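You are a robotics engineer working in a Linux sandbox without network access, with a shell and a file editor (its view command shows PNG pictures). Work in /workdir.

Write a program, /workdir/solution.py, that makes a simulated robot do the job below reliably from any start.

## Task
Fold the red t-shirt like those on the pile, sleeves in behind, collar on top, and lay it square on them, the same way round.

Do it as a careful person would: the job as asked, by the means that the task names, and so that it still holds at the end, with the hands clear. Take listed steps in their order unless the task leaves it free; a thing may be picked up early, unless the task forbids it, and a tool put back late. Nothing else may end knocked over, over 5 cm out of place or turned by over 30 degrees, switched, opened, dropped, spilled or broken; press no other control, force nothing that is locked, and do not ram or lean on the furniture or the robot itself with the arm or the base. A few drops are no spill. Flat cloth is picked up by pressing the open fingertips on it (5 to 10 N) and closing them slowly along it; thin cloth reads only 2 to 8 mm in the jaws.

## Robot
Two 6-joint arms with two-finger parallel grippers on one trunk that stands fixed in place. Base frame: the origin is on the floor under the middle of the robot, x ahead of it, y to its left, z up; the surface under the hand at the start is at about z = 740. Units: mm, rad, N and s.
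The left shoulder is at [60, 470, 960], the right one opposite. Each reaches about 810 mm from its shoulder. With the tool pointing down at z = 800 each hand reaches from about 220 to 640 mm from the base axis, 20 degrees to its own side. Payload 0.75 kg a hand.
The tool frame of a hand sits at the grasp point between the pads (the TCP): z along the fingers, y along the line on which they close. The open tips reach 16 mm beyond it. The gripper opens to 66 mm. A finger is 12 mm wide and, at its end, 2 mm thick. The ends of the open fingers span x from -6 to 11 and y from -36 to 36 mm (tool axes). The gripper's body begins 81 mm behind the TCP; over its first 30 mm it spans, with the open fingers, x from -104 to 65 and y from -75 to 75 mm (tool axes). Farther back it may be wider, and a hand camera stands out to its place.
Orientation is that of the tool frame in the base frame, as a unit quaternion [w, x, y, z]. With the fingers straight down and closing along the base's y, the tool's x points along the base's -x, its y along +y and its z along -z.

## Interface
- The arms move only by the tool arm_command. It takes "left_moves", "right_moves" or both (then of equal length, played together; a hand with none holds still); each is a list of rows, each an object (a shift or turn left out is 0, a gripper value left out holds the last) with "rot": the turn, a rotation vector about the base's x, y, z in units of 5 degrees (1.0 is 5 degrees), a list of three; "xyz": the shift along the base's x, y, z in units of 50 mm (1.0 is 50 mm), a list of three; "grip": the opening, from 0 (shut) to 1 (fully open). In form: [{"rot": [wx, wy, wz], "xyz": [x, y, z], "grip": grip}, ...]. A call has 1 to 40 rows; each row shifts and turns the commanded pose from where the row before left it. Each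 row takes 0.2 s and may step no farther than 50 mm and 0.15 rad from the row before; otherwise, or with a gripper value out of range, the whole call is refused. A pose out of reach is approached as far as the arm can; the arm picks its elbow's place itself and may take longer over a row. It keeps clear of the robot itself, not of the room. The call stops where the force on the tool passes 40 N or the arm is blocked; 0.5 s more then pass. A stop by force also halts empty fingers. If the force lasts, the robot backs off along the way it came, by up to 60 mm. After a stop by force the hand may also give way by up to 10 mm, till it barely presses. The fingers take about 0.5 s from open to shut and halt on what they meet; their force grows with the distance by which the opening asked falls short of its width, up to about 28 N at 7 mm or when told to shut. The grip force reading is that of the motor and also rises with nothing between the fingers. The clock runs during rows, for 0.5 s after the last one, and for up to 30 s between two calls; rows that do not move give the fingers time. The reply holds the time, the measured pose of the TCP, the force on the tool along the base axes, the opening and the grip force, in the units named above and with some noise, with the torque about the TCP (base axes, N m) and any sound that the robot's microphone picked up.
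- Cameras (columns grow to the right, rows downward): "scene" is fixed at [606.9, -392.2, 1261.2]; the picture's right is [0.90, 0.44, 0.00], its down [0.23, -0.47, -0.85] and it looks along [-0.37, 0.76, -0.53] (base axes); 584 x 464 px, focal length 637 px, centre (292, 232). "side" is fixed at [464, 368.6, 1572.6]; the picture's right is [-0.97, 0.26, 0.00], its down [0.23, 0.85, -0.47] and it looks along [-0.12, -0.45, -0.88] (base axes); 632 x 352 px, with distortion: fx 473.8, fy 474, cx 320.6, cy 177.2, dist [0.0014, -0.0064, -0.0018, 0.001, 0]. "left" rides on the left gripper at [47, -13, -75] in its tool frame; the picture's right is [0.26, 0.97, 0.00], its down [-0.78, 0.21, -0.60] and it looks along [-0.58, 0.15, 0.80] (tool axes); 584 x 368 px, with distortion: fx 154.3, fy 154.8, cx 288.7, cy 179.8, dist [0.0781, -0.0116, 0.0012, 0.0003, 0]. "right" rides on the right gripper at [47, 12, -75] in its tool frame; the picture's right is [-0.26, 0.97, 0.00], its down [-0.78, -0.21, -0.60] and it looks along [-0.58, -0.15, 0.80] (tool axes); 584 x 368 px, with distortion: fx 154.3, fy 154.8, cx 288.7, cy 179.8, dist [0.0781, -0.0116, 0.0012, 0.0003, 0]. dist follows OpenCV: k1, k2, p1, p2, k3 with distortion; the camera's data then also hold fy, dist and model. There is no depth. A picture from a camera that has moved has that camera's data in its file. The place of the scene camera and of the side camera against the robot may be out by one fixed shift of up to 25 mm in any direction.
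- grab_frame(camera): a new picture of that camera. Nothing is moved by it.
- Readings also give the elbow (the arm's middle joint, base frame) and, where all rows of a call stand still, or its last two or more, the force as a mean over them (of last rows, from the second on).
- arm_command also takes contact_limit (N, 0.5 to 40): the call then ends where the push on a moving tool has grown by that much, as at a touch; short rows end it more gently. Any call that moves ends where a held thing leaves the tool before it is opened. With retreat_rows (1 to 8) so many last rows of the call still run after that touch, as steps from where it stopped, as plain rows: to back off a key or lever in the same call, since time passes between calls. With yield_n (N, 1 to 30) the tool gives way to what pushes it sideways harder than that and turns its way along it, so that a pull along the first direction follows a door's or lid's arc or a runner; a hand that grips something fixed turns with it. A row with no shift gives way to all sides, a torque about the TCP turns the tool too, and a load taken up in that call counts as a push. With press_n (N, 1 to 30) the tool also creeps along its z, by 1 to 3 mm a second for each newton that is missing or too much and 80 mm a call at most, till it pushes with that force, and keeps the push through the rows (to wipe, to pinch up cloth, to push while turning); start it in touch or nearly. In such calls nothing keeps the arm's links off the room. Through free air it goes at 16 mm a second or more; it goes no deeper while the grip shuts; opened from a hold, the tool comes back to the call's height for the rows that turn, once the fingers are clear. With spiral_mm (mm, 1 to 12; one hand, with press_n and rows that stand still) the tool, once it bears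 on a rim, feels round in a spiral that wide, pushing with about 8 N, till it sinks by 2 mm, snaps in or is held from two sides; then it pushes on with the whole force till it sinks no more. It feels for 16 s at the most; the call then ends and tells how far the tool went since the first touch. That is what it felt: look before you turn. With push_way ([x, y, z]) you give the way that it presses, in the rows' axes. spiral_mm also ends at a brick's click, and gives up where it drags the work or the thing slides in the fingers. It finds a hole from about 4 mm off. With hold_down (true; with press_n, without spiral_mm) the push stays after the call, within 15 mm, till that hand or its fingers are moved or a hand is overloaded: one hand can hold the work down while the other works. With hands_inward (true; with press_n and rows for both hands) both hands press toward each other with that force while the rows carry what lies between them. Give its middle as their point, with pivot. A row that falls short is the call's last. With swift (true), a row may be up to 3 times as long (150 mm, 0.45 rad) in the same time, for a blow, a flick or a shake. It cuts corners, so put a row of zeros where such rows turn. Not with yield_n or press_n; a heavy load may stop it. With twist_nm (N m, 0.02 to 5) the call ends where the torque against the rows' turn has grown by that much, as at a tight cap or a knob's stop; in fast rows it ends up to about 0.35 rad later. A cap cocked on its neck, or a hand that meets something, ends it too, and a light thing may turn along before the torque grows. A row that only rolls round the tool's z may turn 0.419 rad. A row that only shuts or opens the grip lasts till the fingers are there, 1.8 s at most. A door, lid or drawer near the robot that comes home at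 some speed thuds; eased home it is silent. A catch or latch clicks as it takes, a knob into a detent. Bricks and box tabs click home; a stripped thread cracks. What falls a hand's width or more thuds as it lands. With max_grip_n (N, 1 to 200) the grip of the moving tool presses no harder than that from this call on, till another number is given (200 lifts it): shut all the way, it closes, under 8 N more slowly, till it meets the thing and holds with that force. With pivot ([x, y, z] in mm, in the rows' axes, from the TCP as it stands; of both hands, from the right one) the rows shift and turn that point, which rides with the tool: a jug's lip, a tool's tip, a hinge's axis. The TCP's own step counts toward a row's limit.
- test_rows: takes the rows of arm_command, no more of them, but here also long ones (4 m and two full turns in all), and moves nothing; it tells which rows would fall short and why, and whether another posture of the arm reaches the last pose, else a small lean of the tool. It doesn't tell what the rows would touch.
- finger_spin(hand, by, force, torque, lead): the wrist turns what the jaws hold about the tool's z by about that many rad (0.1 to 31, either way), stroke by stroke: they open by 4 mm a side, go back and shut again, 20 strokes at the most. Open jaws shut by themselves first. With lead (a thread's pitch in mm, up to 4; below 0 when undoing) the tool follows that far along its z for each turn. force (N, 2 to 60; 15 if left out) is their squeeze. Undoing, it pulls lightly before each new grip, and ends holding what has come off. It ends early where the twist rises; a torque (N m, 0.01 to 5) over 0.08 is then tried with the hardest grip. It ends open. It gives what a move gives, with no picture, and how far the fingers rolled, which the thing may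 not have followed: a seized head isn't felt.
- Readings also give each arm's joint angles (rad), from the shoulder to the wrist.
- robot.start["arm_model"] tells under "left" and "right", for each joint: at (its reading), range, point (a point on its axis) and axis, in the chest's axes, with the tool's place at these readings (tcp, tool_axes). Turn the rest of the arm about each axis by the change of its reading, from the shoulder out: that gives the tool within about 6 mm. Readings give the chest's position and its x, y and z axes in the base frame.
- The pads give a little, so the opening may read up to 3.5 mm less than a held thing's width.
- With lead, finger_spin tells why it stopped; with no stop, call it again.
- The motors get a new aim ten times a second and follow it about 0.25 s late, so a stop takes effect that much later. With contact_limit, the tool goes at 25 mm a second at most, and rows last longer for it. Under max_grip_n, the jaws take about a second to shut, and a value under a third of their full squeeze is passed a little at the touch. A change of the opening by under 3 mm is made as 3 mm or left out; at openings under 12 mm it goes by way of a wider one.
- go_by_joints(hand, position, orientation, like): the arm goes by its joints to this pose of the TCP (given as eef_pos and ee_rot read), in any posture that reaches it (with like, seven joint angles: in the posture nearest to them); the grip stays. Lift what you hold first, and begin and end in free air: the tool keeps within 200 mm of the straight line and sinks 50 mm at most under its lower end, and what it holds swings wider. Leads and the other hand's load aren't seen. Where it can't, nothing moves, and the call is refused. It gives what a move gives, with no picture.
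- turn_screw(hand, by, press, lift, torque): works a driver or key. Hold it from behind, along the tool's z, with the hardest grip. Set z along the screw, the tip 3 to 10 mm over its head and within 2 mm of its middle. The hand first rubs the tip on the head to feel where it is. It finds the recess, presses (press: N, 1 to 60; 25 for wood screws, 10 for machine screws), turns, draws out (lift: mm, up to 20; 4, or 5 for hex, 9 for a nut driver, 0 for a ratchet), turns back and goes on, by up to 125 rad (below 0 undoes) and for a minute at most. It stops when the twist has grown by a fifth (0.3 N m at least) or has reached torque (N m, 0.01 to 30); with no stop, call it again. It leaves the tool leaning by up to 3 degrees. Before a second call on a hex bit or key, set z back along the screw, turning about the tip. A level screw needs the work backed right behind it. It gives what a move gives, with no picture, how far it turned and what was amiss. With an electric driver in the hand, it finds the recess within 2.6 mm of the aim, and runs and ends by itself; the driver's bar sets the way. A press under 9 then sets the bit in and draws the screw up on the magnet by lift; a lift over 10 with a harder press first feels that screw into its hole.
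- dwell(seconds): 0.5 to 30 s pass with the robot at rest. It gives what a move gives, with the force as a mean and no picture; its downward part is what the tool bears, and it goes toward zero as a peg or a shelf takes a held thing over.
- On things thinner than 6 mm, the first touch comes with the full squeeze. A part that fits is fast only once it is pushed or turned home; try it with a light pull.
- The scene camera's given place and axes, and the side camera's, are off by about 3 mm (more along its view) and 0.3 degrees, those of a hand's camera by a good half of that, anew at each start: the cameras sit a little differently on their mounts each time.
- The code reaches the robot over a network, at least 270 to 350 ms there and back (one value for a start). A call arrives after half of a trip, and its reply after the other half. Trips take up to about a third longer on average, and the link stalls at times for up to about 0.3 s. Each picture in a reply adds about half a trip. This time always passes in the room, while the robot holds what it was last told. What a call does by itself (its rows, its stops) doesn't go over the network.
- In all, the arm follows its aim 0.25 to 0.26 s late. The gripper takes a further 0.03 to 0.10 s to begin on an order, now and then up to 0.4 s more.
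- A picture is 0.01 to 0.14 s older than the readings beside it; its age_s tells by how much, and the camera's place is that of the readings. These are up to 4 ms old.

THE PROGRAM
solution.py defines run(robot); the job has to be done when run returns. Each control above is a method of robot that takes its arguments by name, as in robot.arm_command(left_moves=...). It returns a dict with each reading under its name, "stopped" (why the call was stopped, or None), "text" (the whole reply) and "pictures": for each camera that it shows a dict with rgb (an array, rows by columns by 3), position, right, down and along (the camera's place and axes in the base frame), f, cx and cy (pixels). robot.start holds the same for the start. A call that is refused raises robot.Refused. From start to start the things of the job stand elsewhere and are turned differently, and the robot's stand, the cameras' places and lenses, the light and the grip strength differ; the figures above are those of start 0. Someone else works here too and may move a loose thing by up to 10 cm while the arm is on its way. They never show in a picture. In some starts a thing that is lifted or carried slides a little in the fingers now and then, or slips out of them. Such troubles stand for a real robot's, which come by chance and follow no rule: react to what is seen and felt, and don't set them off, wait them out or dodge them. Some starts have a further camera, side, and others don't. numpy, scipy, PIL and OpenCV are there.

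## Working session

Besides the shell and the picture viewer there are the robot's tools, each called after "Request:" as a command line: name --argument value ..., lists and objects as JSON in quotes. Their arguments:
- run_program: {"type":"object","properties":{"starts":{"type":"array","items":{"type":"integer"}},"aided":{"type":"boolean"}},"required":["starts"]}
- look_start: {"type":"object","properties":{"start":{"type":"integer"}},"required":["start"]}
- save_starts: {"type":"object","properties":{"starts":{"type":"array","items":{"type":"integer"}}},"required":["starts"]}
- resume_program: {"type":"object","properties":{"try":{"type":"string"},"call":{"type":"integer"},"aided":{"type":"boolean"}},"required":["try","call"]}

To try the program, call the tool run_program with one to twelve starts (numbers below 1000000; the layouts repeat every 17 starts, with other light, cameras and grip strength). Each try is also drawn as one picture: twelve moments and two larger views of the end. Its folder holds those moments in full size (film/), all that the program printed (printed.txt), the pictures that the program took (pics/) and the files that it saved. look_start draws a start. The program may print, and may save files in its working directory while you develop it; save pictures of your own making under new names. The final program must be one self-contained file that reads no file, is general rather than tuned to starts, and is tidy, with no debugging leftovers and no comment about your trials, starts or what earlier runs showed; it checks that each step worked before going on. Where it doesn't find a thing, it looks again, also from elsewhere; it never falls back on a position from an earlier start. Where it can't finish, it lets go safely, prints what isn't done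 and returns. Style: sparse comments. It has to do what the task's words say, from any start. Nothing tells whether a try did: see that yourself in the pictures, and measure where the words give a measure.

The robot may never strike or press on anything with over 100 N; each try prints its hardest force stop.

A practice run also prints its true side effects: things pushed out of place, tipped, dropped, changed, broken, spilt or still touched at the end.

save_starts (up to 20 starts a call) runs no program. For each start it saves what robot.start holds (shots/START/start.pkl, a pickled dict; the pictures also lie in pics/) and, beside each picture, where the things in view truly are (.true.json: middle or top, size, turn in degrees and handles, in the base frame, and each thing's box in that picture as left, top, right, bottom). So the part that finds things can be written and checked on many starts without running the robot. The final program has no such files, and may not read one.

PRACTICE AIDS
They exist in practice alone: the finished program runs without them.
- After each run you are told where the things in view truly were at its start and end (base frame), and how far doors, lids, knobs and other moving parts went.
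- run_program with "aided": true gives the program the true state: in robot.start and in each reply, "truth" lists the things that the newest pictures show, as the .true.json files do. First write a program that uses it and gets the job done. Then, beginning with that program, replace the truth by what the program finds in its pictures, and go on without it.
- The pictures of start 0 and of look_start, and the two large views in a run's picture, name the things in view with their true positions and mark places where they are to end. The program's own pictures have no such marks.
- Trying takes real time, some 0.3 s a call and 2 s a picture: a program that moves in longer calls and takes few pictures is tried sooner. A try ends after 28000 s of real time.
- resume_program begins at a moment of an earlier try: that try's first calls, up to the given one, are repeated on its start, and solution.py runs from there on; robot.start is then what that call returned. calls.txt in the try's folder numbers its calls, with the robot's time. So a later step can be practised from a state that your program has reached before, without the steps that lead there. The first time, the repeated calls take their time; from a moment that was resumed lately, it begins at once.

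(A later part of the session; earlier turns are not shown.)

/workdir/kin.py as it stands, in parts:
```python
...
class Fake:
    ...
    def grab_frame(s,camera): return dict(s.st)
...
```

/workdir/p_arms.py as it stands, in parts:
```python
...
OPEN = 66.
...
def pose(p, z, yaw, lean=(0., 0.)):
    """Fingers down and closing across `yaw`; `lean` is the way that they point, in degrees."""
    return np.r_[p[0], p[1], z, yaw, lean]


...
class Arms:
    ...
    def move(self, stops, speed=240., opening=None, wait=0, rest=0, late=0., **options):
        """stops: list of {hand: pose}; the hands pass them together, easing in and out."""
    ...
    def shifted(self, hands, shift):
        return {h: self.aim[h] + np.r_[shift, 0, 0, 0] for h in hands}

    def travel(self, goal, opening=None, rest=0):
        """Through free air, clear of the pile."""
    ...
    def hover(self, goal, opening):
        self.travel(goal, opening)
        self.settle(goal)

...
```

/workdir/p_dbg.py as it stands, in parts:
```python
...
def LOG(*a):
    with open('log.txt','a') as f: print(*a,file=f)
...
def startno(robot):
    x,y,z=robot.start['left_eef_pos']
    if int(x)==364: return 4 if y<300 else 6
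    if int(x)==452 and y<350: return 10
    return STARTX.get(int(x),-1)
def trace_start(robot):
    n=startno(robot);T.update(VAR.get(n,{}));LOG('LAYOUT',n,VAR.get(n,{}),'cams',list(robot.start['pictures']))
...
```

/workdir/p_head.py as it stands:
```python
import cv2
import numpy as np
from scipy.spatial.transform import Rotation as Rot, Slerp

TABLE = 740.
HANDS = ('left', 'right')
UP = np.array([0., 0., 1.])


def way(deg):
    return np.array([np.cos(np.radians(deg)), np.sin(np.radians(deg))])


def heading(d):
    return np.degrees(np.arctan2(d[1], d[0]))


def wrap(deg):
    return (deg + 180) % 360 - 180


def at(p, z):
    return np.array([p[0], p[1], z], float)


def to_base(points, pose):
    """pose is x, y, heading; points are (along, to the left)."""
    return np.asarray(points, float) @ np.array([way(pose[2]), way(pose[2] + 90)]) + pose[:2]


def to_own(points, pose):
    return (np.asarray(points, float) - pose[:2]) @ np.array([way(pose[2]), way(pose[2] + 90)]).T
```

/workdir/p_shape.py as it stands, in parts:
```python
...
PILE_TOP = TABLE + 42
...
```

View /workdir/v/a.png

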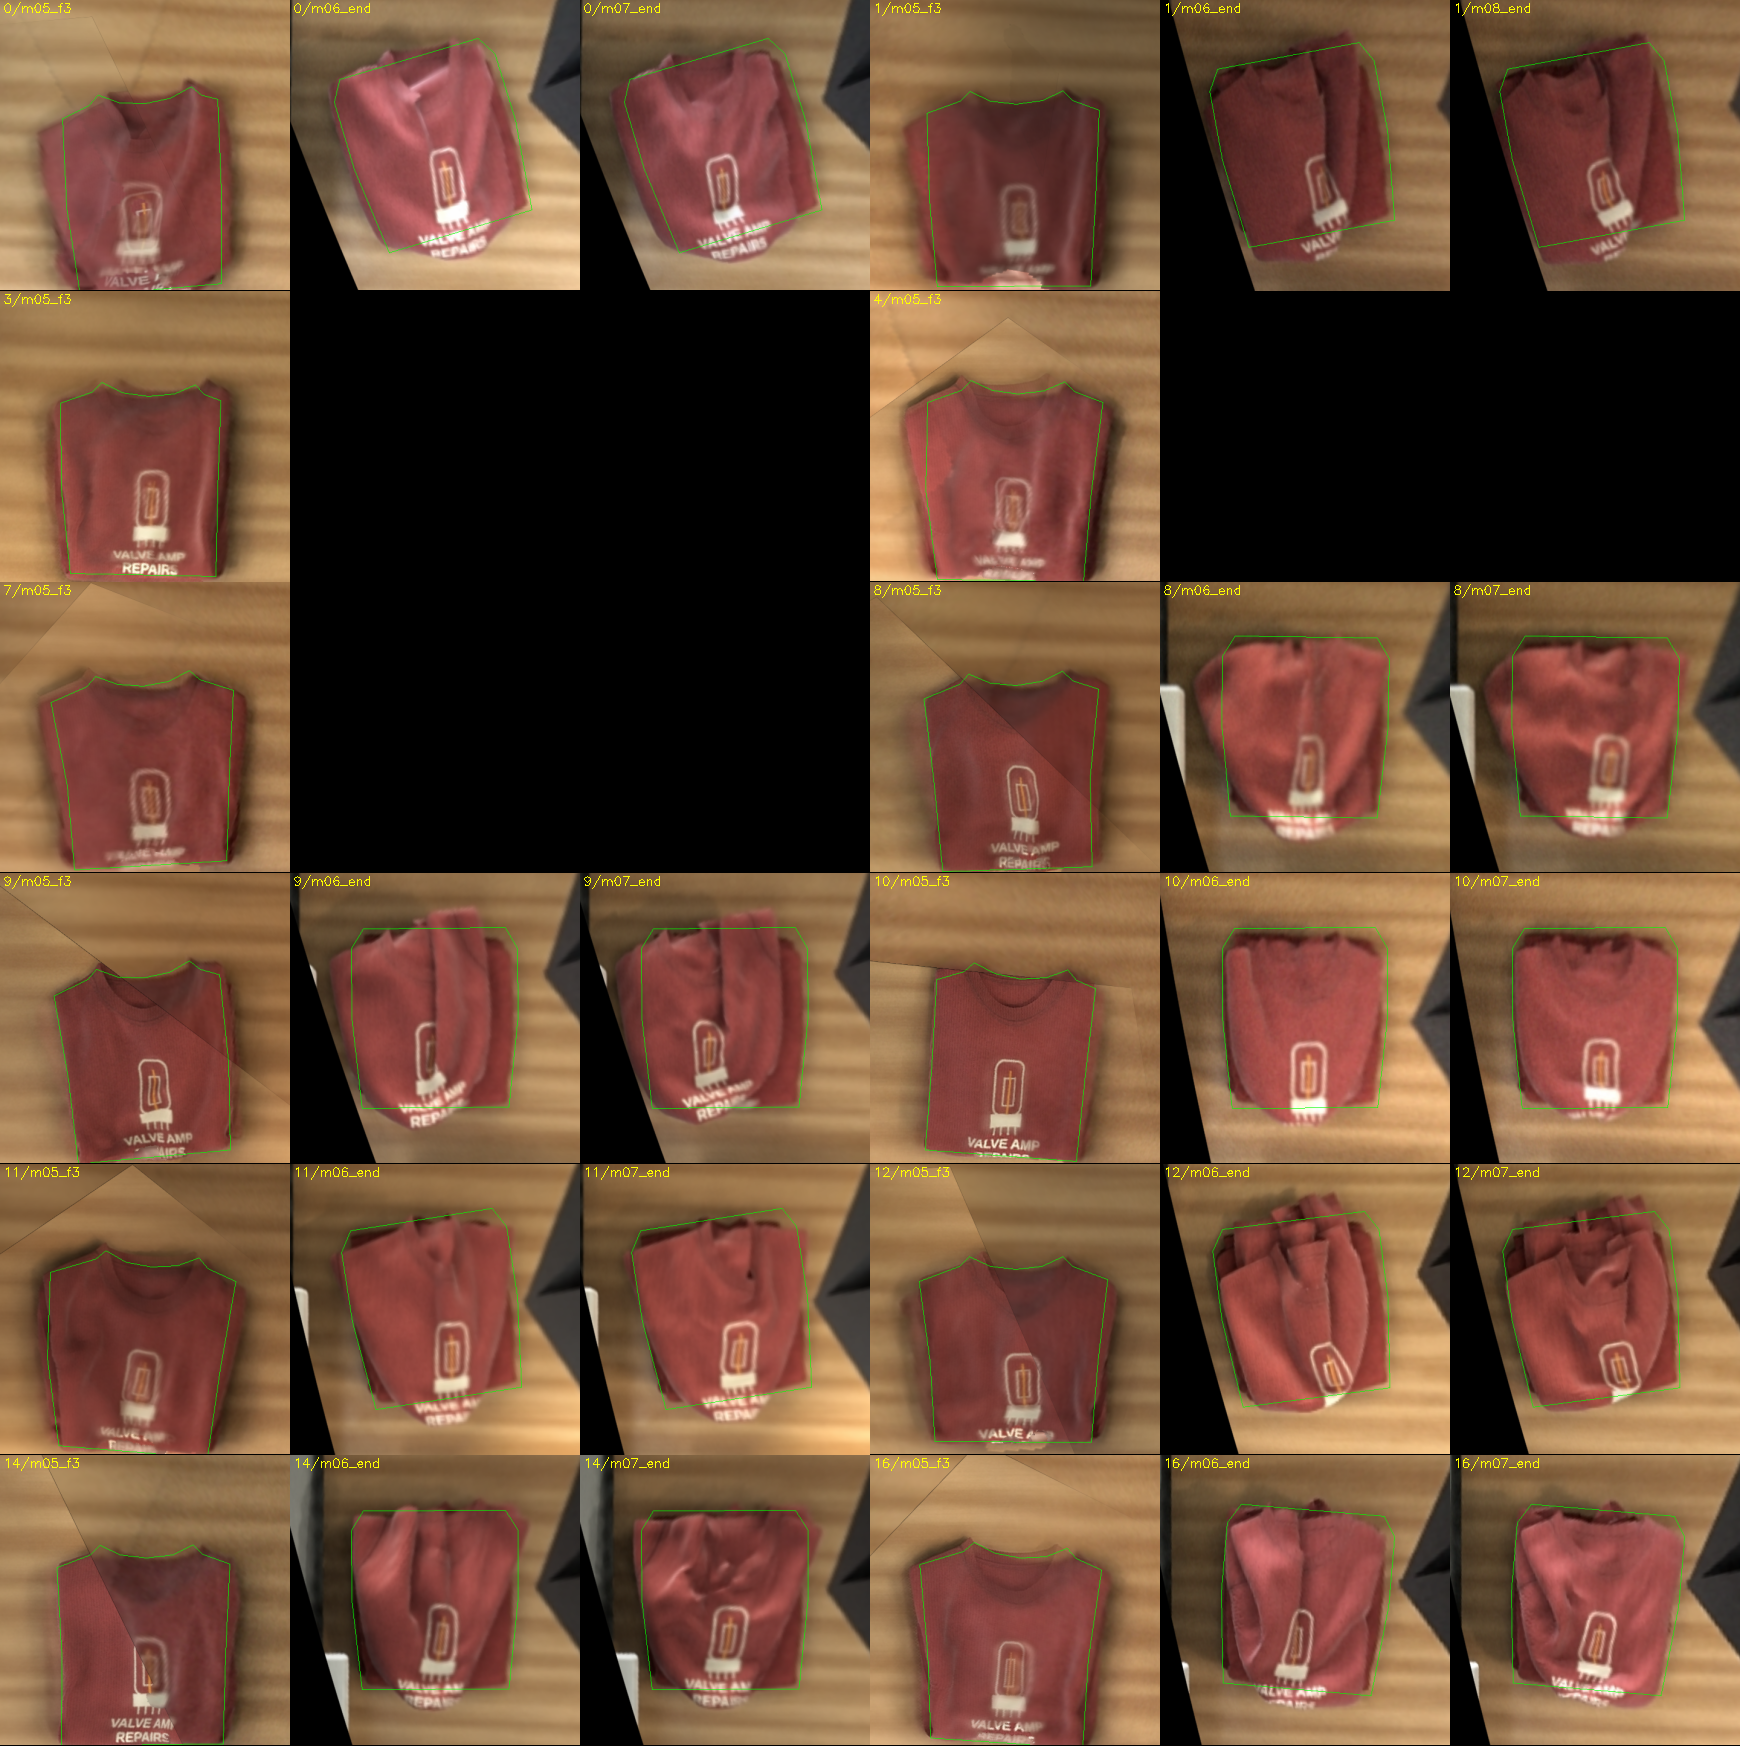

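```bash
cd /workdir; cp p_job.py old_job_019.py; cp solution.py sol_019.py; cat > e6_job.py <<'E'
DOWN = dict(push_way=[0, 0, -1])
def piles(robot,tag):
    out={}
    for c in ('side','scene'):
        r=robot.grab_frame(camera=c)
        for t in r['truth']:
            if t['name'].startswith('folded'): out['top' if t['centre'][2]>762 else 'bot']=np.r_[t['centre'][:2],t['yaw']+90,t['centre'][2]]
    LOG('PILES',tag,out);return out
def run(robot):
    trace_start(robot);A=Arms(robot);n=startno(robot)
    A.travel({'left':pose((350,300),1000,0)},OPEN)
    P=piles(robot,'start');p=P['top']
    F={14:6,2:14,7:24,4:14}[n]
    yaw=p[2]-90 if n!=4 else p[2]
    def drag(a,b,F):
        A.hover({'left':pose(to_base(a,p),PILE_TOP+70,yaw)},OPEN)
        A.move([{'left':pose(to_base(a,p),PILE_TOP+14,yaw)}],100)
        A.move([{'left':pose(to_base(b,p),PILE_TOP+14,yaw)}],60,wait=5,rest=2,press_n=F,**DOWN)
        A.move([A.shifted(['left'],80*UP)])
        A.travel({'left':pose((350,300),1000,0)},OPEN)
    drag((0,0),(0,-40),F);piles(robot,'drag')
    drag((0,-40),(40,-40),F);piles(robot,'drag u')
E
echo "VAR={}" > var0.py; cat p_head.py p_seg.py p_view.py p_shape.py p_arms.py p_dbg.py var0.py e6_job.py > solution.py; python3 -m py_compile solution.py
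```

```text
(no output)
```

Request:
run_program --starts '[14,2,7,4]' --aided true

```text
start 14: the program ran to its end; ended at 35 s after 17 calls; force stops 0; side effects: none; picture: runs/020_start14/film.png
truly, at the start (base frame, mm): red t-shirt middle [514.0, 132.0, 742.0], its own corners (two of the hem, then the upper outer ends) [[226.0, 266.0, 742.0], [290.0, -93.0, 743.0], [687.0, -116.0, 743.0], [591.0, 424.0, 743.0]], the middle of its top edge [734.0, 171.0, 742.0], 100% lying open; folded red t-shirt middle [491.0, 593.0, 771.0], turned -88.0 degrees; folded red t-shirt middle [500.0, 598.0, 750.0], turned -91.0 degrees
truly, at the end (base frame, mm): red t-shirt middle [514.0, 132.0, 742.0], its own corners (two of the hem, then the upper outer ends) [[226.0, 266.0, 742.0], [290.0, -93.0, 743.0], [687.0, -116.0, 743.0], [591.0, 424.0, 743.0]], the middle of its top edge [734.0, 171.0, 742.0], 100% lying open; folded red t-shirt middle [523.0, 567.0, 771.0], turned -83.0 degrees; folded red t-shirt middle [533.0, 593.0, 750.0], turned -87.0 degrees

start 2: the program ran to its end; ended at 33 s after 17 calls; force stops 0; side effects: none; picture: runs/020_start2/film.png
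truly, at the start (base frame, mm): red t-shirt middle [514.0, 132.0, 742.0], its own corners (two of the hem, then the upper outer ends) [[226.0, 266.0, 742.0], [290.0, -93.0, 743.0], [687.0, -117.0, 743.0], [591.0, 424.0, 743.0]], the middle of its top edge [735.0, 170.0, 742.0], 100% lying open; folded red t-shirt middle [375.0, 581.0, 771.0], turned -83.0 degrees; folded red t-shirt middle [387.0, 590.0, 750.0], turned -86.0 degrees
truly, at the end (base frame, mm): red t-shirt middle [514.0, 132.0, 742.0], its own corners (two of the hem, then the upper outer ends) [[226.0, 266.0, 742.0], [290.0, -93.0, 743.0], [687.0, -117.0, 743.0], [591.0, 424.0, 743.0]], the middle of its top edge [735.0, 170.0, 742.0], 100% lying open; folded red t-shirt middle [412.0, 553.0, 771.0], turned -82.0 degrees; folded red t-shirt middle [418.0, 587.0, 750.0], turned -85.0 degrees

start 7: the program ran to its end; ended at 33 s after 17 calls; force stops 0; side effects: none; picture: runs/020_start7/film.png
truly, at the start (base frame, mm): red t-shirt middle [514.0, 132.0, 742.0], its own corners (two of the hem, then the upper outer ends) [[226.0, 266.0, 742.0], [290.0, -93.0, 743.0], [687.0, -117.0, 743.0], [591.0, 424.0, 743.0]], the middle of its top edge [735.0, 170.0, 742.0], 100% lying open; folded red t-shirt middle [450.0, 574.0, 771.0], turned -92.0 degrees; folded red t-shirt middle [459.0, 576.0, 750.0], turned -94.0 degrees
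truly, at the end (base frame, mm): red t-shirt middle [514.0, 132.0, 742.0], its own corners (two of the hem, then the upper outer ends) [[226.0, 266.0, 742.0], [290.0, -93.0, 743.0], [687.0, -117.0, 743.0], [591.0, 424.0, 743.0]], the middle of its top edge [735.0, 170.0, 742.0], 100% lying open; folded red t-shirt middle [483.0, 544.0, 771.0], turned -90.0 degrees; folded red t-shirt middle [490.0, 560.0, 750.0], turned -93.0 degrees

start 4: the program ran to its end; ended at 28 s after 17 calls; force stops 0; side effects: none; picture: runs/020_start4/film.png
truly, at the start (base frame, mm): red t-shirt middle [514.0, 132.0, 742.0], its own corners (two of the hem, then the upper outer ends) [[226.0, 266.0, 742.0], [290.0, -93.0, 743.0], [687.0, -116.0, 743.0], [591.0, 424.0, 743.0]], the middle of its top edge [734.0, 171.0, 742.0], 100% lying open; folded red t-shirt middle [417.0, 566.0, 771.0], turned -93.0 degrees; folded red t-shirt middle [426.0, 566.0, 750.0], turned -96.0 degrees
truly, at the end (base frame, mm): red t-shirt middle [514.0, 132.0, 742.0], its own corners (two of the hem, then the upper outer ends) [[226.0, 266.0, 742.0], [290.0, -93.0, 743.0], [687.0, -116.0, 743.0], [591.0, 424.0, 743.0]], the middle of its top edge [734.0, 171.0, 742.0], 100% lying open; folded red t-shirt middle [450.0, 534.0, 771.0], turned -94.0 degrees; folded red t-shirt middle [458.0, 555.0, 750.0], turned -96.0 degrees
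```

```bash
cd /workdir; for s in 14 2 7 4; do grep "PILES\|drag" runs/020_start$s/log.txt | cut -c1-170; done
```

```text
PILES start {'top': array([491., 593.,   2., 771.]), 'bot': array([500., 598.,  -1., 750.])}
  drag         t=8.6 real=9  | l [494.4 594.  800.2] e[3.4 1.  4.2] Fz 2.5 w 65.9 0.1
  drag         t=12.1 real=15  | l [495.5 563.6 791.4] e[ 3.1 10.6 -4.6] Fz 8.9 w 65.9 0.2
  drag         t=13.8 real=17  | l [491.6 555.5 853.7] e[ -3.9  -8.1 -17.7] Fz -3.3 w 65.9 0.1
  drag         t=17.5 real=22  | l [348.7 292.5 989.3] e[ -1.3  -7.5 -10.7] Fz -4.9 w 65.9 0.1
PILES drag {'top': array([490., 563.,   5., 771.]), 'bot': array([500., 587.,   1., 750.])}
  drag         t=24.3 real=29  | l [496.2 554.6 798.5] e[3.8 1.6 2.5] Fz 1.5 w 65.9 0.0
  drag         t=27.8 real=35  | l [531.6 558.4 792. ] e[-0.8  4.  -4. ] Fz 9.4 w 65.9 0.0
  drag         t=29.4 real=37  | l [528.1 557.1 847.6] e[ -3.5  -1.3 -24.4] Fz -3.9 w 65.9 0.1
  drag         t=33.1 real=41  | l [353.6 301.6 989.3] e[  3.6   1.6 -10.7] Fz -3.4 w 65.9 0.2
PILES drag u {'top': array([523., 567.,   7., 771.]), 'bot': array([533., 593.,   3., 750.])}
PILES start {'top': array([375., 581.,   7., 771.]), 'bot': array([387., 590.,   4., 750.])}
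  drag         t=7.7 real=8  | l [380.6 583.9 799.1] e[5.6 2.9 3.1] Fz 2.0 w 66.1 0.1
  drag         t=11.2 real=14  | l [387.4 553.4 792. ] e[ 7.5 12.1 -4. ] Fz 15.0 w 65.8 0.0
  drag         t=12.9 real=16  | l [378.2 543.  856.4] e[ -9.2 -10.4 -15.6] Fz -3.0 w 66.1 0.1
  drag         t=16.3 real=20  | l [345.3 293.3 991.5] e[-4.7 -6.7 -8.5] Fz -2.0 w 66.1 0.0
PILES drag {'top': array([379., 547.,   8., 771.]), 'bot': array([386., 581.,   5., 750.])}
  drag         t=22.7 real=27  | l [382.9 541.9 798. ] e[3.  0.6 2. ] Fz 5.4 w 66.1 0.1
  drag         t=26.1 real=33  | l [416.7 548.4 791.3] e[-2.9  2.2 -4.7] Fz 18.0 w 65.8 0.1
  drag         t=27.8 real=35  | l [414.9 547.3 852.7] e[ -1.8  -1.1 -18.6] Fz -3.3 w 66.1 0.0
  drag         t=31.2 real=39  | l [353.2 302.5 987.2] e[  3.2   2.5 -12.8] Fz -2.5 w 66.1 0.1
PILES drag u {'top': array([412., 553.,   8., 771.]), 'bot': array([418., 587.,   5., 750.])}
PILES start {'top': array([450., 574.,  -2., 771.]), 'bot': array([459., 576.,  -4., 750.])}
  drag         t=8.2 real=8  | l [456.1 577.2 799.1] e[6.1 3.2 3.1] Fz 3.4 w 65.9 0.1
  drag         t=11.6 real=14  | l [460.  552.8 791.3] e[11.4 18.8 -4.7] Fz 25.3 w 65.9 0.0
  drag         t=13.3 real=17  | l [445.9 537.  840. ] e[-14.1 -15.8 -31.3] Fz -4.5 w 65.9 0.1
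  drag         t=16.9 real=21  | l [342.3 286.6 972.7] e[ -7.7 -13.4 -27.3] Fz -3.5 w 65.9 0.1
PILES drag {'top': array([447., 541.,   0., 771.]), 'bot': array([453., 558.,  -2., 750.])}
  drag         t=23.6 real=30  | l [451.  534.9 797.8] e[2.4 0.9 1.8] Fz 2.0 w 65.9 0.1
  drag         t=27.1 real=36  | l [491.6 539.3 791. ] e[ 3.   6.7 -5. ] Fz 26.1 w 65.9 0.2
  drag         t=28.7 real=38  | l [486.2 536.7 837.1] e[ -5.4  -2.6 -33.9] Fz -4.2 w 65.9 0.1
  drag         t=32.3 real=42  | l [351.7 301.1 973.2] e[  1.7   1.1 -26.8] Fz -3.9 w 65.9 0.1
PILES drag u {'top': array([483., 544.,   0., 771.]), 'bot': array([490., 560.,  -3., 750.])}
PILES start {'top': array([417., 566.,  -3., 771.]), 'bot': array([426., 566.,  -6., 750.])}
  drag         t=6.7 real=7  | l [422.1 569.  799.7] e[5.1 3.  3.7] Fz 2.3 w 65.9 0.0
  drag         t=10.1 real=13  | l [423.6 540.7 791.1] e[ 8.7 14.6 -4.9] Fz 16.1 w 65.5 0.2
  drag         t=11.8 real=15  | l [411.6 529.  850.3] e[-12.  -11.7 -20.8] Fz -4.0 w 65.9 0.0
  drag         t=14.2 real=18  | l [344.  292.  981.4] e[ -6.   -8.  -18.6] Fz -3.7 w 65.9 0.0
PILES drag {'top': array([414., 532.,  -4., 771.]), 'bot': array([423., 554.,  -7., 750.])}
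  drag         t=19.4 real=24  | l [417.9 525.9 796.8] e[ 3.  -0.2  0.8] Fz 2.8 w 65.9 0.1
  drag         t=22.8 real=29  | l [456.8 528.5 791. ] e[ 1.9  4.5 -5. ] Fz 18.1 w 65.9 0.1
  drag         t=24.5 real=32  | l [454.3 526.  848.1] e[ -2.5  -2.5 -22.9] Fz -4.1 w 65.9 0.0
  drag         t=26.9 real=34  | l [353.6 300.6 981.6] e[  3.6   0.6 -18.4] Fz -3.7 w 65.9 0.1
PILES drag u {'top': array([450., 534.,  -4., 771.]), 'bot': array([458., 555.,  -6., 750.])}
```

View /workdir/runs/020_start14/film.png

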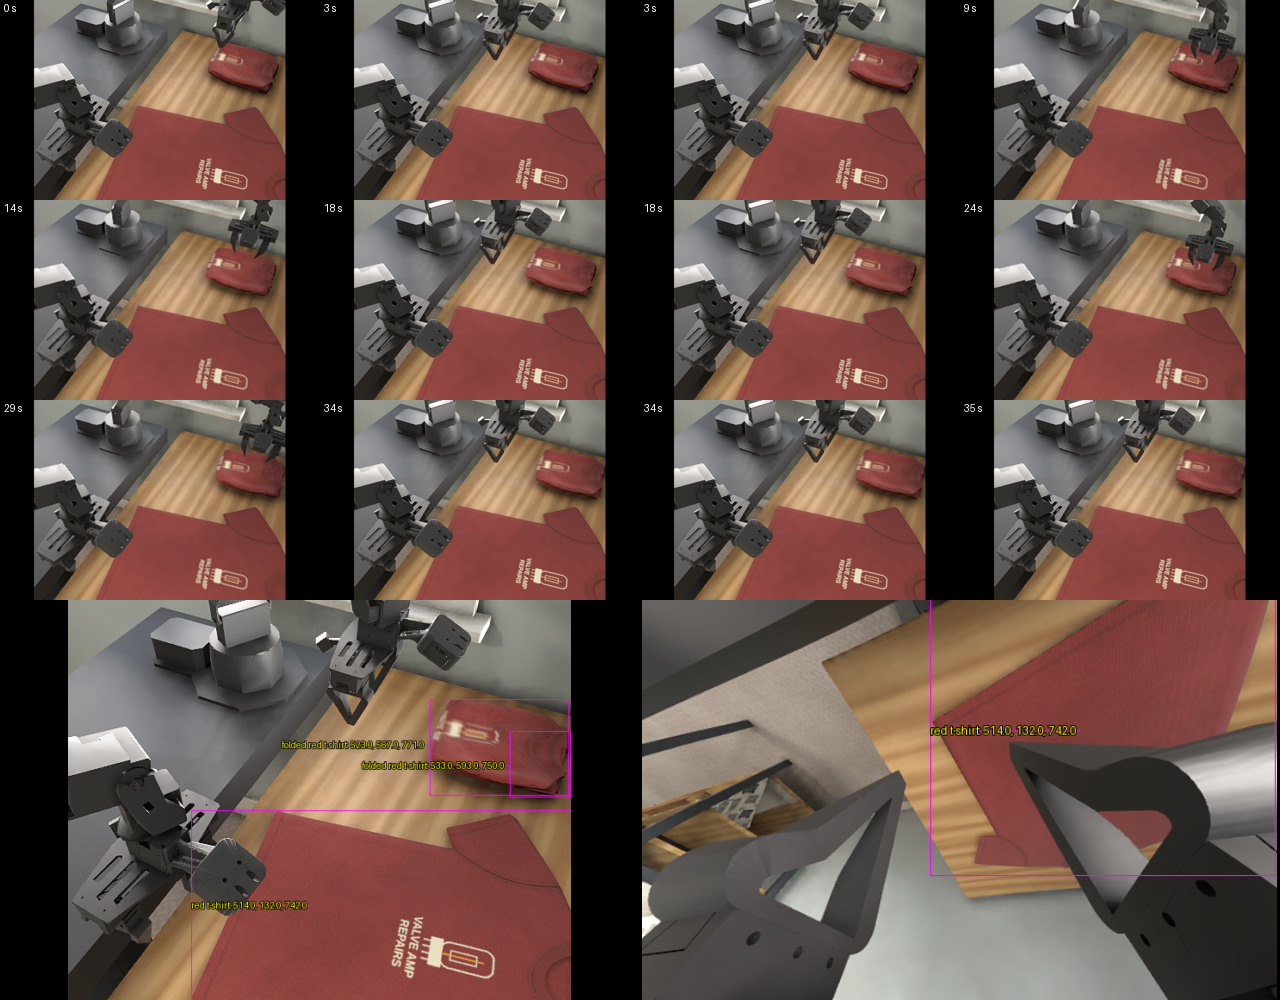

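```bash
cd /workdir; cat > e6_job.py <<'E'
DOWN = dict(push_way=[0, 0, -1])
def piles(robot,tag):
    out={}
    for c in ('side','scene'):
        r=robot.grab_frame(camera=c)
        for t in r['truth']:
            if t['name'].startswith('folded'): out['top' if t['centre'][2]>762 else 'bot']=np.r_[t['centre'][:2],t['yaw']+90,t['centre'][2]]
    LOG('PILES',tag,*[(k,v.tolist()) for k,v in out.items()],out['top']-out['bot'] if len(out)==2 else '');return out
def run(robot):
    trace_start(robot);A=Arms(robot);n=startno(robot)
    A.travel({'left':pose((350,300),1000,0)},OPEN)
    P=piles(robot,'start');p=P['top']
    F,V,dy,at0={14:(6,60,-90,(0,0)),2:(14,60,-90,(0,0)),7:(22,60,-90,(0,0)),4:(14,150,0,(0,0)),3:(14,60,-90,(0,-60)),1:(14,60,-90,(0,60)),9:(3,60,-90,(0,0)),8:(14,25,-90,(0,0))}[n]
    yaw=p[2]+dy
    def drag(a,b,F):
        a=np.add(a,at0);b=np.add(b,at0)
        A.hover({'left':pose(to_base(a,p),PILE_TOP+70,yaw)},OPEN)
        A.move([{'left':pose(to_base(a,p),PILE_TOP+8,yaw)}],100)
        A.move([{'left':pose(to_base(b,p),PILE_TOP+8,yaw)}],V,wait=10,rest=2,press_n=F,**DOWN)
        piles(robot,'pressed')
        A.move([A.shifted(['left'],80*UP)])
        A.travel({'left':pose((350,300),1000,0)},OPEN)
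    drag((0,0),(0,-60),F);piles(robot,'drag -v')
    drag((0,-60),(0,-120),F);piles(robot,'drag -v')
    drag((0,-120),(0,-20),F);piles(robot,'drag +v')
    drag((0,-20),(80,-20),F);piles(robot,'drag +u')
    drag((80,-20),(0,-20),F);piles(robot,'drag -u')
E
cat p_head.py p_seg.py p_view.py p_shape.py p_arms.py p_dbg.py var0.py e6_job.py > solution.py; python3 -m py_compile solution.py
```

```text
(no output)
```

Request:
run_program --starts '[14,2,7,4,3,1,9,8]' --aided true

```text
start 14: the program ran to its end; ended at 96 s after 48 calls; force stops 0; side effects: none; picture: runs/021_start14/film.png
truly, at the start (base frame, mm): red t-shirt middle [514.0, 132.0, 742.0], its own corners (two of the hem, then the upper outer ends) [[226.0, 266.0, 742.0], [290.0, -93.0, 743.0], [687.0, -116.0, 743.0], [591.0, 424.0, 743.0]], the middle of its top edge [734.0, 171.0, 742.0], 100% lying open; folded red t-shirt middle [491.0, 593.0, 771.0], turned -88.0 degrees; folded red t-shirt middle [500.0, 598.0, 750.0], turned -91.0 degrees
truly, at the end (base frame, mm): red t-shirt middle [514.0, 132.0, 742.0], its own corners (two of the hem, then the upper outer ends) [[226.0, 266.0, 742.0], [290.0, -93.0, 743.0], [687.0, -116.0, 742.0], [589.0, 422.0, 744.0]], the middle of its top edge [734.0, 171.0, 742.0], 100% lying open; folded red t-shirt middle [479.0, 584.0, 771.0], turned -86.0 degrees; folded red t-shirt middle [483.0, 592.0, 750.0], turned -90.0 degrees

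start 2: the program ran to its end; ended at 91 s after 48 calls; force stops 0; side effects: none; picture: runs/021_start2/film.png
truly, at the start (base frame, mm): red t-shirt middle [514.0, 132.0, 742.0], its own corners (two of the hem, then the upper outer ends) [[226.0, 266.0, 742.0], [290.0, -93.0, 743.0], [687.0, -117.0, 743.0], [591.0, 424.0, 743.0]], the middle of its top edge [735.0, 170.0, 742.0], 100% lying open; folded red t-shirt middle [375.0, 581.0, 771.0], turned -83.0 degrees; folded red t-shirt middle [387.0, 590.0, 750.0], turned -86.0 degrees
truly, at the end (base frame, mm): red t-shirt middle [514.0, 132.0, 742.0], its own corners (two of the hem, then the upper outer ends) [[226.0, 266.0, 742.0], [290.0, -93.0, 743.0], [687.0, -117.0, 743.0], [591.0, 424.0, 743.0]], the middle of its top edge [735.0, 170.0, 742.0], 100% lying open; folded red t-shirt middle [362.0, 571.0, 771.0], turned -84.0 degrees; folded red t-shirt middle [374.0, 597.0, 750.0], turned -87.0 degrees

start 7: the program ran to its end; ended at 92 s after 48 calls; force stops 0; side effects: none; picture: runs/021_start7/film.png
truly, at the start (base frame, mm): red t-shirt middle [514.0, 132.0, 742.0], its own corners (two of the hem, then the upper outer ends) [[226.0, 266.0, 742.0], [290.0, -93.0, 743.0], [687.0, -117.0, 743.0], [591.0, 424.0, 743.0]], the middle of its top edge [735.0, 170.0, 742.0], 100% lying open; folded red t-shirt middle [450.0, 574.0, 771.0], turned -92.0 degrees; folded red t-shirt middle [459.0, 576.0, 750.0], turned -94.0 degrees
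truly, at the end (base frame, mm): red t-shirt middle [514.0, 131.0, 742.0], its own corners (two of the hem, then the upper outer ends) [[227.0, 266.0, 742.0], [290.0, -93.0, 743.0], [687.0, -117.0, 742.0], [587.0, 417.0, 744.0]], the middle of its top edge [735.0, 170.0, 742.0], 100% lying open; folded red t-shirt middle [444.0, 567.0, 771.0], turned -92.0 degrees; folded red t-shirt middle [460.0, 570.0, 750.0], turned -95.0 degrees

start 4: the program ran to its end; ended at 76 s after 48 calls; force stops 0; side effects: tee pile was pushed out of place; picture: runs/021_start4/film.png
truly, at the start (base frame, mm): red t-shirt middle [514.0, 132.0, 742.0], its own corners (two of the hem, then the upper outer ends) [[226.0, 266.0, 742.0], [290.0, -93.0, 743.0], [687.0, -116.0, 743.0], [591.0, 424.0, 743.0]], the middle of its top edge [734.0, 171.0, 742.0], 100% lying open; folded red t-shirt middle [417.0, 566.0, 771.0], turned -93.0 degrees; folded red t-shirt middle [426.0, 566.0, 750.0], turned -96.0 degrees
truly, at the end (base frame, mm): red t-shirt middle [514.0, 132.0, 742.0], its own corners (two of the hem, then the upper outer ends) [[226.0, 266.0, 742.0], [290.0, -93.0, 743.0], [687.0, -116.0, 743.0], [591.0, 424.0, 743.0]], the middle of its top edge [734.0, 171.0, 742.0], 100% lying open; folded red t-shirt middle [412.0, 556.0, 771.0], turned -98.0 degrees; folded red t-shirt middle [481.0, 589.0, 750.0], turned -99.0 degrees

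start 3: the program ran to its end; ended at 92 s after 48 calls; force stops 0; side effects: none; picture: runs/021_start3/film.png
truly, at the start (base frame, mm): red t-shirt middle [514.0, 132.0, 742.0], its own corners (two of the hem, then the upper outer ends) [[226.0, 266.0, 742.0], [290.0, -93.0, 743.0], [687.0, -117.0, 743.0], [591.0, 424.0, 743.0]], the middle of its top edge [735.0, 170.0, 742.0], 100% lying open; folded red t-shirt middle [411.0, 574.0, 771.0], turned -89.0 degrees; folded red t-shirt middle [420.0, 577.0, 750.0], turned -92.0 degrees
truly, at the end (base frame, mm): red t-shirt middle [514.0, 132.0, 742.0], its own corners (two of the hem, then the upper outer ends) [[226.0, 266.0, 742.0], [290.0, -93.0, 743.0], [687.0, -117.0, 742.0], [591.0, 424.0, 742.0]], the middle of its top edge [735.0, 170.0, 742.0], 100% lying open; folded red t-shirt middle [409.0, 565.0, 771.0], turned -94.0 degrees; folded red t-shirt middle [420.0, 566.0, 750.0], turned -95.0 degrees

start 1: the program ran to its end; ended at 85 s after 48 calls; force stops 0; side effects: none; picture: runs/021_start1/film.png
truly, at the start (base frame, mm): red t-shirt middle [514.0, 132.0, 742.0], its own corners (two of the hem, then the upper outer ends) [[226.0, 266.0, 742.0], [290.0, -93.0, 743.0], [687.0, -117.0, 743.0], [591.0, 424.0, 743.0]], the middle of its top edge [735.0, 170.0, 742.0], 100% lying open; folded red t-shirt middle [402.0, 564.0, 771.0], turned -78.0 degrees; folded red t-shirt middle [413.0, 577.0, 750.0], turned -81.0 degrees
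truly, at the end (base frame, mm): red t-shirt middle [514.0, 132.0, 742.0], its own corners (two of the hem, then the upper outer ends) [[226.0, 266.0, 742.0], [290.0, -93.0, 743.0], [687.0, -117.0, 742.0], [591.0, 424.0, 742.0]], the middle of its top edge [735.0, 170.0, 742.0], 100% lying open; folded red t-shirt middle [397.0, 553.0, 771.0], turned -73.0 degrees; folded red t-shirt middle [410.0, 569.0, 750.0], turned -77.0 degrees

start 9: the program ran to its end; ended at 94 s after 48 calls; force stops 0; side effects: none; picture: runs/021_start9/film.png
truly, at the start (base frame, mm): red t-shirt middle [514.0, 132.0, 742.0], its own corners (two of the hem, then the upper outer ends) [[226.0, 266.0, 742.0], [290.0, -93.0, 743.0], [687.0, -117.0, 743.0], [591.0, 424.0, 743.0]], the middle of its top edge [735.0, 170.0, 742.0], 100% lying open; folded red t-shirt middle [388.0, 559.0, 771.0], turned -89.0 degrees; folded red t-shirt middle [397.0, 563.0, 750.0], turned -91.0 degrees
truly, at the end (base frame, mm): red t-shirt middle [514.0, 132.0, 742.0], its own corners (two of the hem, then the upper outer ends) [[226.0, 266.0, 742.0], [290.0, -93.0, 743.0], [687.0, -117.0, 743.0], [591.0, 424.0, 743.0]], the middle of its top edge [735.0, 170.0, 742.0], 100% lying open; folded red t-shirt middle [368.0, 545.0, 771.0], turned -88.0 degrees; folded red t-shirt middle [376.0, 553.0, 750.0], turned -91.0 degrees

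start 8: the program ran to its end; ended at 102 s after 48 calls; force stops 0; side effects: none; picture: runs/021_start8/film.png
truly, at the start (base frame, mm): red t-shirt middle [514.0, 132.0, 742.0], its own corners (two of the hem, then the upper outer ends) [[226.0, 266.0, 742.0], [290.0, -93.0, 743.0], [687.0, -117.0, 743.0], [591.0, 424.0, 743.0]], the middle of its top edge [735.0, 170.0, 742.0], 100% lying open; folded red t-shirt middle [398.0, 556.0, 771.0], turned -89.0 degrees
truly, at the end (base frame, mm): red t-shirt middle [514.0, 132.0, 742.0], its own corners (two of the hem, then the upper outer ends) [[226.0, 266.0, 742.0], [290.0, -93.0, 743.0], [687.0, -117.0, 743.0], [591.0, 424.0, 743.0]], the middle of its top edge [735.0, 170.0, 742.0], 100% lying open; folded red t-shirt middle [386.0, 552.0, 771.0], turned -87.0 degrees; folded red t-shirt middle [397.0, 566.0, 750.0], turned -90.0 degrees
```

```bash
cd /workdir; for s in 14 2 7 4 3 1 9 8; do echo == $s; grep "PILES" runs/021_start$s/log.txt | sed "s/[(',]//g; s/\.0//g" | cut -c6-130 | awk '/pressed/{printf "   (%s)", substr($0,length($0)-22); next} {print}'; done
```

```text
== 14
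 start top [491 593 2 771]) bot [500 598 -1 750]) [-9. -5.  3. 21.]
   () [-10. -28.   4.  18.]) drag -v top [490 542 6 771]) bot [500 570 1 750]) [-10. -28.   5.  21.]
   () [-11. -30.   5.  18.]) drag -v top [489 490 7 771]) bot [500 520 2 750]) [-11. -30.   5.  21.]
   (750]) [-9. -9.  4. 18.]) drag +v top [481 584 5 771]) bot [489 592 0 750]) [-8. -8.  5. 21.]
   (750]) [-5. -9.  5. 18.]) drag +u top [555 587 6 771]) bot [560 596 1 750]) [-5. -9.  5. 21.]
   (750]) [-4. -8.  5. 18.]) drag -u top [479 584 4 771]) bot [483 592 0 750]) [-4. -8.  4. 21.]
== 2
 start top [375 581 7 771]) bot [387 590 4 750]) [-12.  -9.   3.  21.]
   () [-10. -27.   3.  18.]) drag -v top [381 528 8 771]) bot [391 556 5 750]) [-10. -28.   3.  21.]
   () [-10. -28.   2.  18.]) drag -v top [383 476 7 771]) bot [394 503 4 750]) [-11. -27.   3.  21.]
   () [-11. -26.   3.  18.]) drag +v top [368 571 7 771]) bot [378 597 4 750]) [-10. -26.   3.  21.]
   () [-10. -27.   3.  18.]) drag +u top [439 580 7 771]) bot [449 607 4 750]) [-10. -27.   3.  21.]
   () [-10. -26.   3.  18.]) drag -u top [362 571 6 771]) bot [374 597 3 750]) [-12. -26.   3.  21.]
== 7
 start top [450 574 -2 771]) bot [459 576 -4 750]) [-9. -2.  2. 21.]
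   (750]) [-8. -3.  3. 17.]) drag -v top [446 521 0 771]) bot [455 525 -3 750]) [-9. -4.  3. 21.]
   (750]) [-8. -5.  3. 17.]) drag -v top [446 469 1 771]) bot [454 475 -1 750]) [-8. -6.  2. 21.]
   (750]) [-7. -4.  2. 17.]) drag +v top [447 566 -1 771]) bot [455 569 -4 750]) [-8. -3.  3. 21.]
   (750]) [-8. -3.  3. 17.]) drag +u top [520 564 -1 771]) bot [529 568 -3 750]) [-9. -4.  2. 21.]
   (750]) [-8. -3.  2. 18.]) drag -u top [444 567 -2 771]) bot [460 570 -5 750]) [-16.  -3.   3.  21.]
== 4
 start top [417 566 -3 771]) bot [426 566 -6 750]) [-9.  0.  3. 21.]
   () [-10. -38.   3.  18.]) drag -v top [413 513 -4 771]) bot [423 551 -7 750]) [-10. -38.   3.  21.]
   () [-10. -38.   3.  18.]) drag -v top [411 461 -5 771]) bot [422 499 -8 750]) [-11. -38.   3.  21.]
   () [-11. -37.   3.  18.]) drag +v top [414 554 -6 771]) bot [427 590 -9 750]) [-13. -36.   3.  21.]
   () [-13. -37.   3.  18.]) drag +u top [488 552 -6 771]) bot [501 589 -9 750]) [-13. -37.   3.  21.]
   () [-68. -32.   1.  18.]) drag -u top [412 556 -8 771]) bot [481 589 -9 750]) [-69. -33.   1.  21.]
== 3
 start top [411 574 1 771]) bot [420 577 -2 750]) [-9. -3.  3. 21.]
   (750]) [-9. -4.  3. 18.]) drag -v top [411 519 0 771]) bot [420 524 -2 750]) [-9. -5.  2. 21.]
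   (750]) [-9. -4.  2. 18.]) drag -v top [412 469 -1 771]) bot [421 474 -3 750]) [-9. -5.  2. 21.]
   (750]) [-9. -5.  2. 18.]) drag +v top [409 565 -1 771]) bot [419 568 -3 750]) [-10.  -3.   2.  21.]
   (750]) [-9. -3.  1. 18.]) drag +u top [483 567 -1 771]) bot [493 570 -3 750]) [-10.  -3.   2.  21.]
   () [-10.  -2.   2.  18.]) drag -u top [409 565 -4 771]) bot [420 566 -5 750]) [-11.  -1.   1.  21.]
== 1
 start top [402 564 12 771]) bot [413 577 9 750]) [-11. -13.   3.  21.]
   () [-10. -13.   2.  17.]) drag -v top [415 511 14 771]) bot [425 525 11 750]) [-10. -14.   3.  21.]
   () [ -9. -15.   3.  17.]) drag -v top [425 459 16 771]) bot [435 475 12 750]) [-10. -16.   4.  21.]
   () [-10. -15.   3.  17.]) drag +v top [400 553 15 771]) bot [410 568 12 750]) [-10. -15.   3.  21.]
   () [-10. -14.   4.  17.]) drag +u top [470 568 14 771]) bot [481 583 11 750]) [-11. -15.   3.  21.]
   () [-10. -14.   3.  18.]) drag -u top [397 553 17 771]) bot [410 569 13 750]) [-13. -16.   4.  21.]
== 9
 start top [388 559 1 771]) bot [397 563 -1 750]) [-9. -4.  2. 21.]
   () [-11. -11.   3.  18.]) drag -v top [386 503 5 771]) bot [397 515 2 750]) [-11. -12.   3.  21.]
   () [-13. -14.   3.  18.]) drag -v top [382 447 7 771]) bot [394 461 4 750]) [-12. -14.   3.  21.]
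   () [-10.  -9.   3.  19.]) drag +v top [374 545 2 771]) bot [384 554 -1 750]) [-10.  -9.   3.  21.]
   (750]) [ 4. -8.  4. 19.]) drag +u top [446 546 3 771]) bot [442 555 -1 750]) [ 4. -9.  4. 21.]
   (750]) [-8. -8.  3. 18.]) drag -u top [368 545 2 771]) bot [376 553 -1 750]) [-8. -8.  3. 21.]
== 8
 start top [398 556 1 771]) bot [407 560 -1 750]) [-9. -4.  2. 21.]
   () [-12. -16.   4.  17.]) drag -v top [399 506 7 771]) bot [412 523 3 750]) [-13. -17.   4.  21.]
   () [-12. -19.   3.  18.]) drag -v top [396 454 8 771]) bot [408 473 5 750]) [-12. -19.   3.  21.]
   () [-13. -18.   3.  18.]) drag +v top [389 553 7 771]) bot [402 570 3 750]) [-13. -17.   4.  21.]
   () [-12. -18.   4.  18.]) drag +u top [462 554 7 771]) bot [473 572 4 750]) [-11. -18.   3.  21.]
   () [-11. -14.   4.  17.]) drag -u top [386 552 3 771]) bot [397 566 0 750]) [-11. -14.   3.  21.]
```

```bash
cd /workdir; for s in 2 4 7; do echo == $s; grep -v PILES runs/021_start$s/log.txt | cut -c1-130 | grep drag | awk 'NR%4==1||NR%4==2'; done; sed -n 1,14p runs/021_start4/calls.txt | cut -c1-200
```

```text
== 2
  drag         t=7.9 real=10  | l [380.4 582.8 795.2] e[5.4 1.8 5.2] Fz 3.7 w 66.1 0.1
  drag         t=12.8 real=21  | l [388.7 532.4 791.9] e[ 6.4 11.   1.9] Fz 16.0 w 65.8 0.0
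  drag         t=25.5 real=39  | l [384.7 521.2 793.5] e[ 2.4 -0.2  3.5] Fz 3.9 w 66.1 0.2
  drag         t=30.4 real=48  | l [389.9 471.  791.9] e[0.3 9.1 1.9] Fz 16.2 w 66.1 0.1
  drag         t=43.2 real=69  | l [391.  460.9 793.1] e[ 1.4 -1.   3.1] Fz 13.5 w 66.1 0.0
  drag         t=48.7 real=80  | l [378.6 553.7 791.8] e[ 1.2 -7.4  1.8] Fz 13.5 w 66.1 0.0
  drag         t=61.4 real=100  | l [383.9 565.2 793.5] e[6.5 4.1 3.5] Fz 2.1 w 66.1 0.0
  drag         t=66.5 real=110  | l [455.8 575.3 791.5] e[-1.   4.4  1.5] Fz 17.1 w 66.1 0.0
  drag         t=79.0 real=130  | l [462.2 571.4 796.4] e[5.4 0.5 6.4] Fz 2.5 w 66.1 0.1
  drag         t=84.1 real=141  | l [394.9 564.2 792.7] e[17.5  3.1  2.7] Fz 16.5 w 64.7 0.0
== 4
  drag         t=6.9 real=8  | l [421.7 568.4 794.9] e[4.7 2.4 4.9] Fz 7.9 w 65.9 0.0
  drag         t=11.2 real=15  | l [422.7 518.1 791.1] e[ 8.8 12.   1.1] Fz 16.3 w 65.9 0.2
  drag         t=21.6 real=30  | l [416.6 505.8 793.2] e[ 2.7 -0.3  3.2] Fz 11.4 w 65.9 0.1
  drag         t=25.8 real=39  | l [419.1 455.6 791.2] e[8.4 9.4 1.2] Fz 16.4 w 65.5 0.1
  drag         t=36.1 real=55  | l [411.1 444.4 792. ] e[ 0.4 -1.8  2. ] Fz 13.5 w 65.9 0.0
  drag         t=40.5 real=63  | l [418.2 537.3 791.5] e[ 2.2 -8.7  1.5] Fz 17.5 w 64.8 0.1
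  drag         t=50.9 real=80  | l [421.6 550.6 794.1] e[5.6 4.6 4.1] Fz 3.4 w 65.9 0.1
  drag         t=55.2 real=87  | l [498.2 549.9 791.2] e[2.4 8.1 1.2] Fz 15.8 w 65.9 0.0
  drag         t=65.8 real=103  | l [502.2 544.  795.6] e[6.4 2.2 5.6] Fz 3.4 w 65.9 0.1
  drag         t=70.0 real=110  | l [435.6 547.6 791.7] e[19.6  1.6  1.7] Fz 15.7 w 65.9 0.0
== 7
  drag         t=8.4 real=12  | l [456.2 576.1 795.4] e[6.2 2.1 5.4] Fz 10.3 w 65.9 0.1
  drag         t=13.3 real=22  | l [459.3 533.  791.5] e[11.4 19.   1.5] Fz 23.7 w 65.9 0.0
  drag         t=26.1 real=40  | l [452.4 514.7 795.1] e[4.5 0.7 5.1] Fz 17.8 w 65.9 0.4
  drag         t=30.9 real=60  | l [459.  471.1 791.6] e[13.2 17.   1.6] Fz 23.3 w 65.9 0.1
  drag         t=43.6 real=83  | l [451.4 452.6 795.1] e[ 5.6 -1.5  5.1] Fz 19.3 w 65.9 0.4
  drag         t=49.0 real=108  | l [462.6 541.3 791.8] e[ 13.3 -12.7   1.8] Fz 24.7 w 65.9 0.2
  drag         t=61.9 real=127  | l [454.  557.9 796.3] e[4.7 3.9 6.3] Fz 13.5 w 65.9 0.0
  drag         t=66.9 real=137  | l [532.2 558.  791. ] e[2.9 6.8 1. ] Fz 23.3 w 65.9 0.3
  drag         t=79.6 real=155  | l [532.9 552.  795.8] e[3.6 0.8 5.8] Fz 7.6 w 65.9 0.0
  drag         t=84.7 real=164  | l [475.5 555.9 794.1] e[26.2  1.9  4.1] Fz 24.2 w 63.6 0.0
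1 1.3 s arm_command
2 1.6 s grab_frame
3 2.1 s grab_frame
4 4.9 s arm_command
5 6.9 s arm_command
6 11.2 s arm_command
7 11.5 s grab_frame
8 11.9 s grab_frame
9 13.7 s arm_command
10 16.2 s arm_command
11 16.5 s grab_frame
12 16.9 s grab_frame
13 19.7 s arm_command
14 21.6 s arm_command
```

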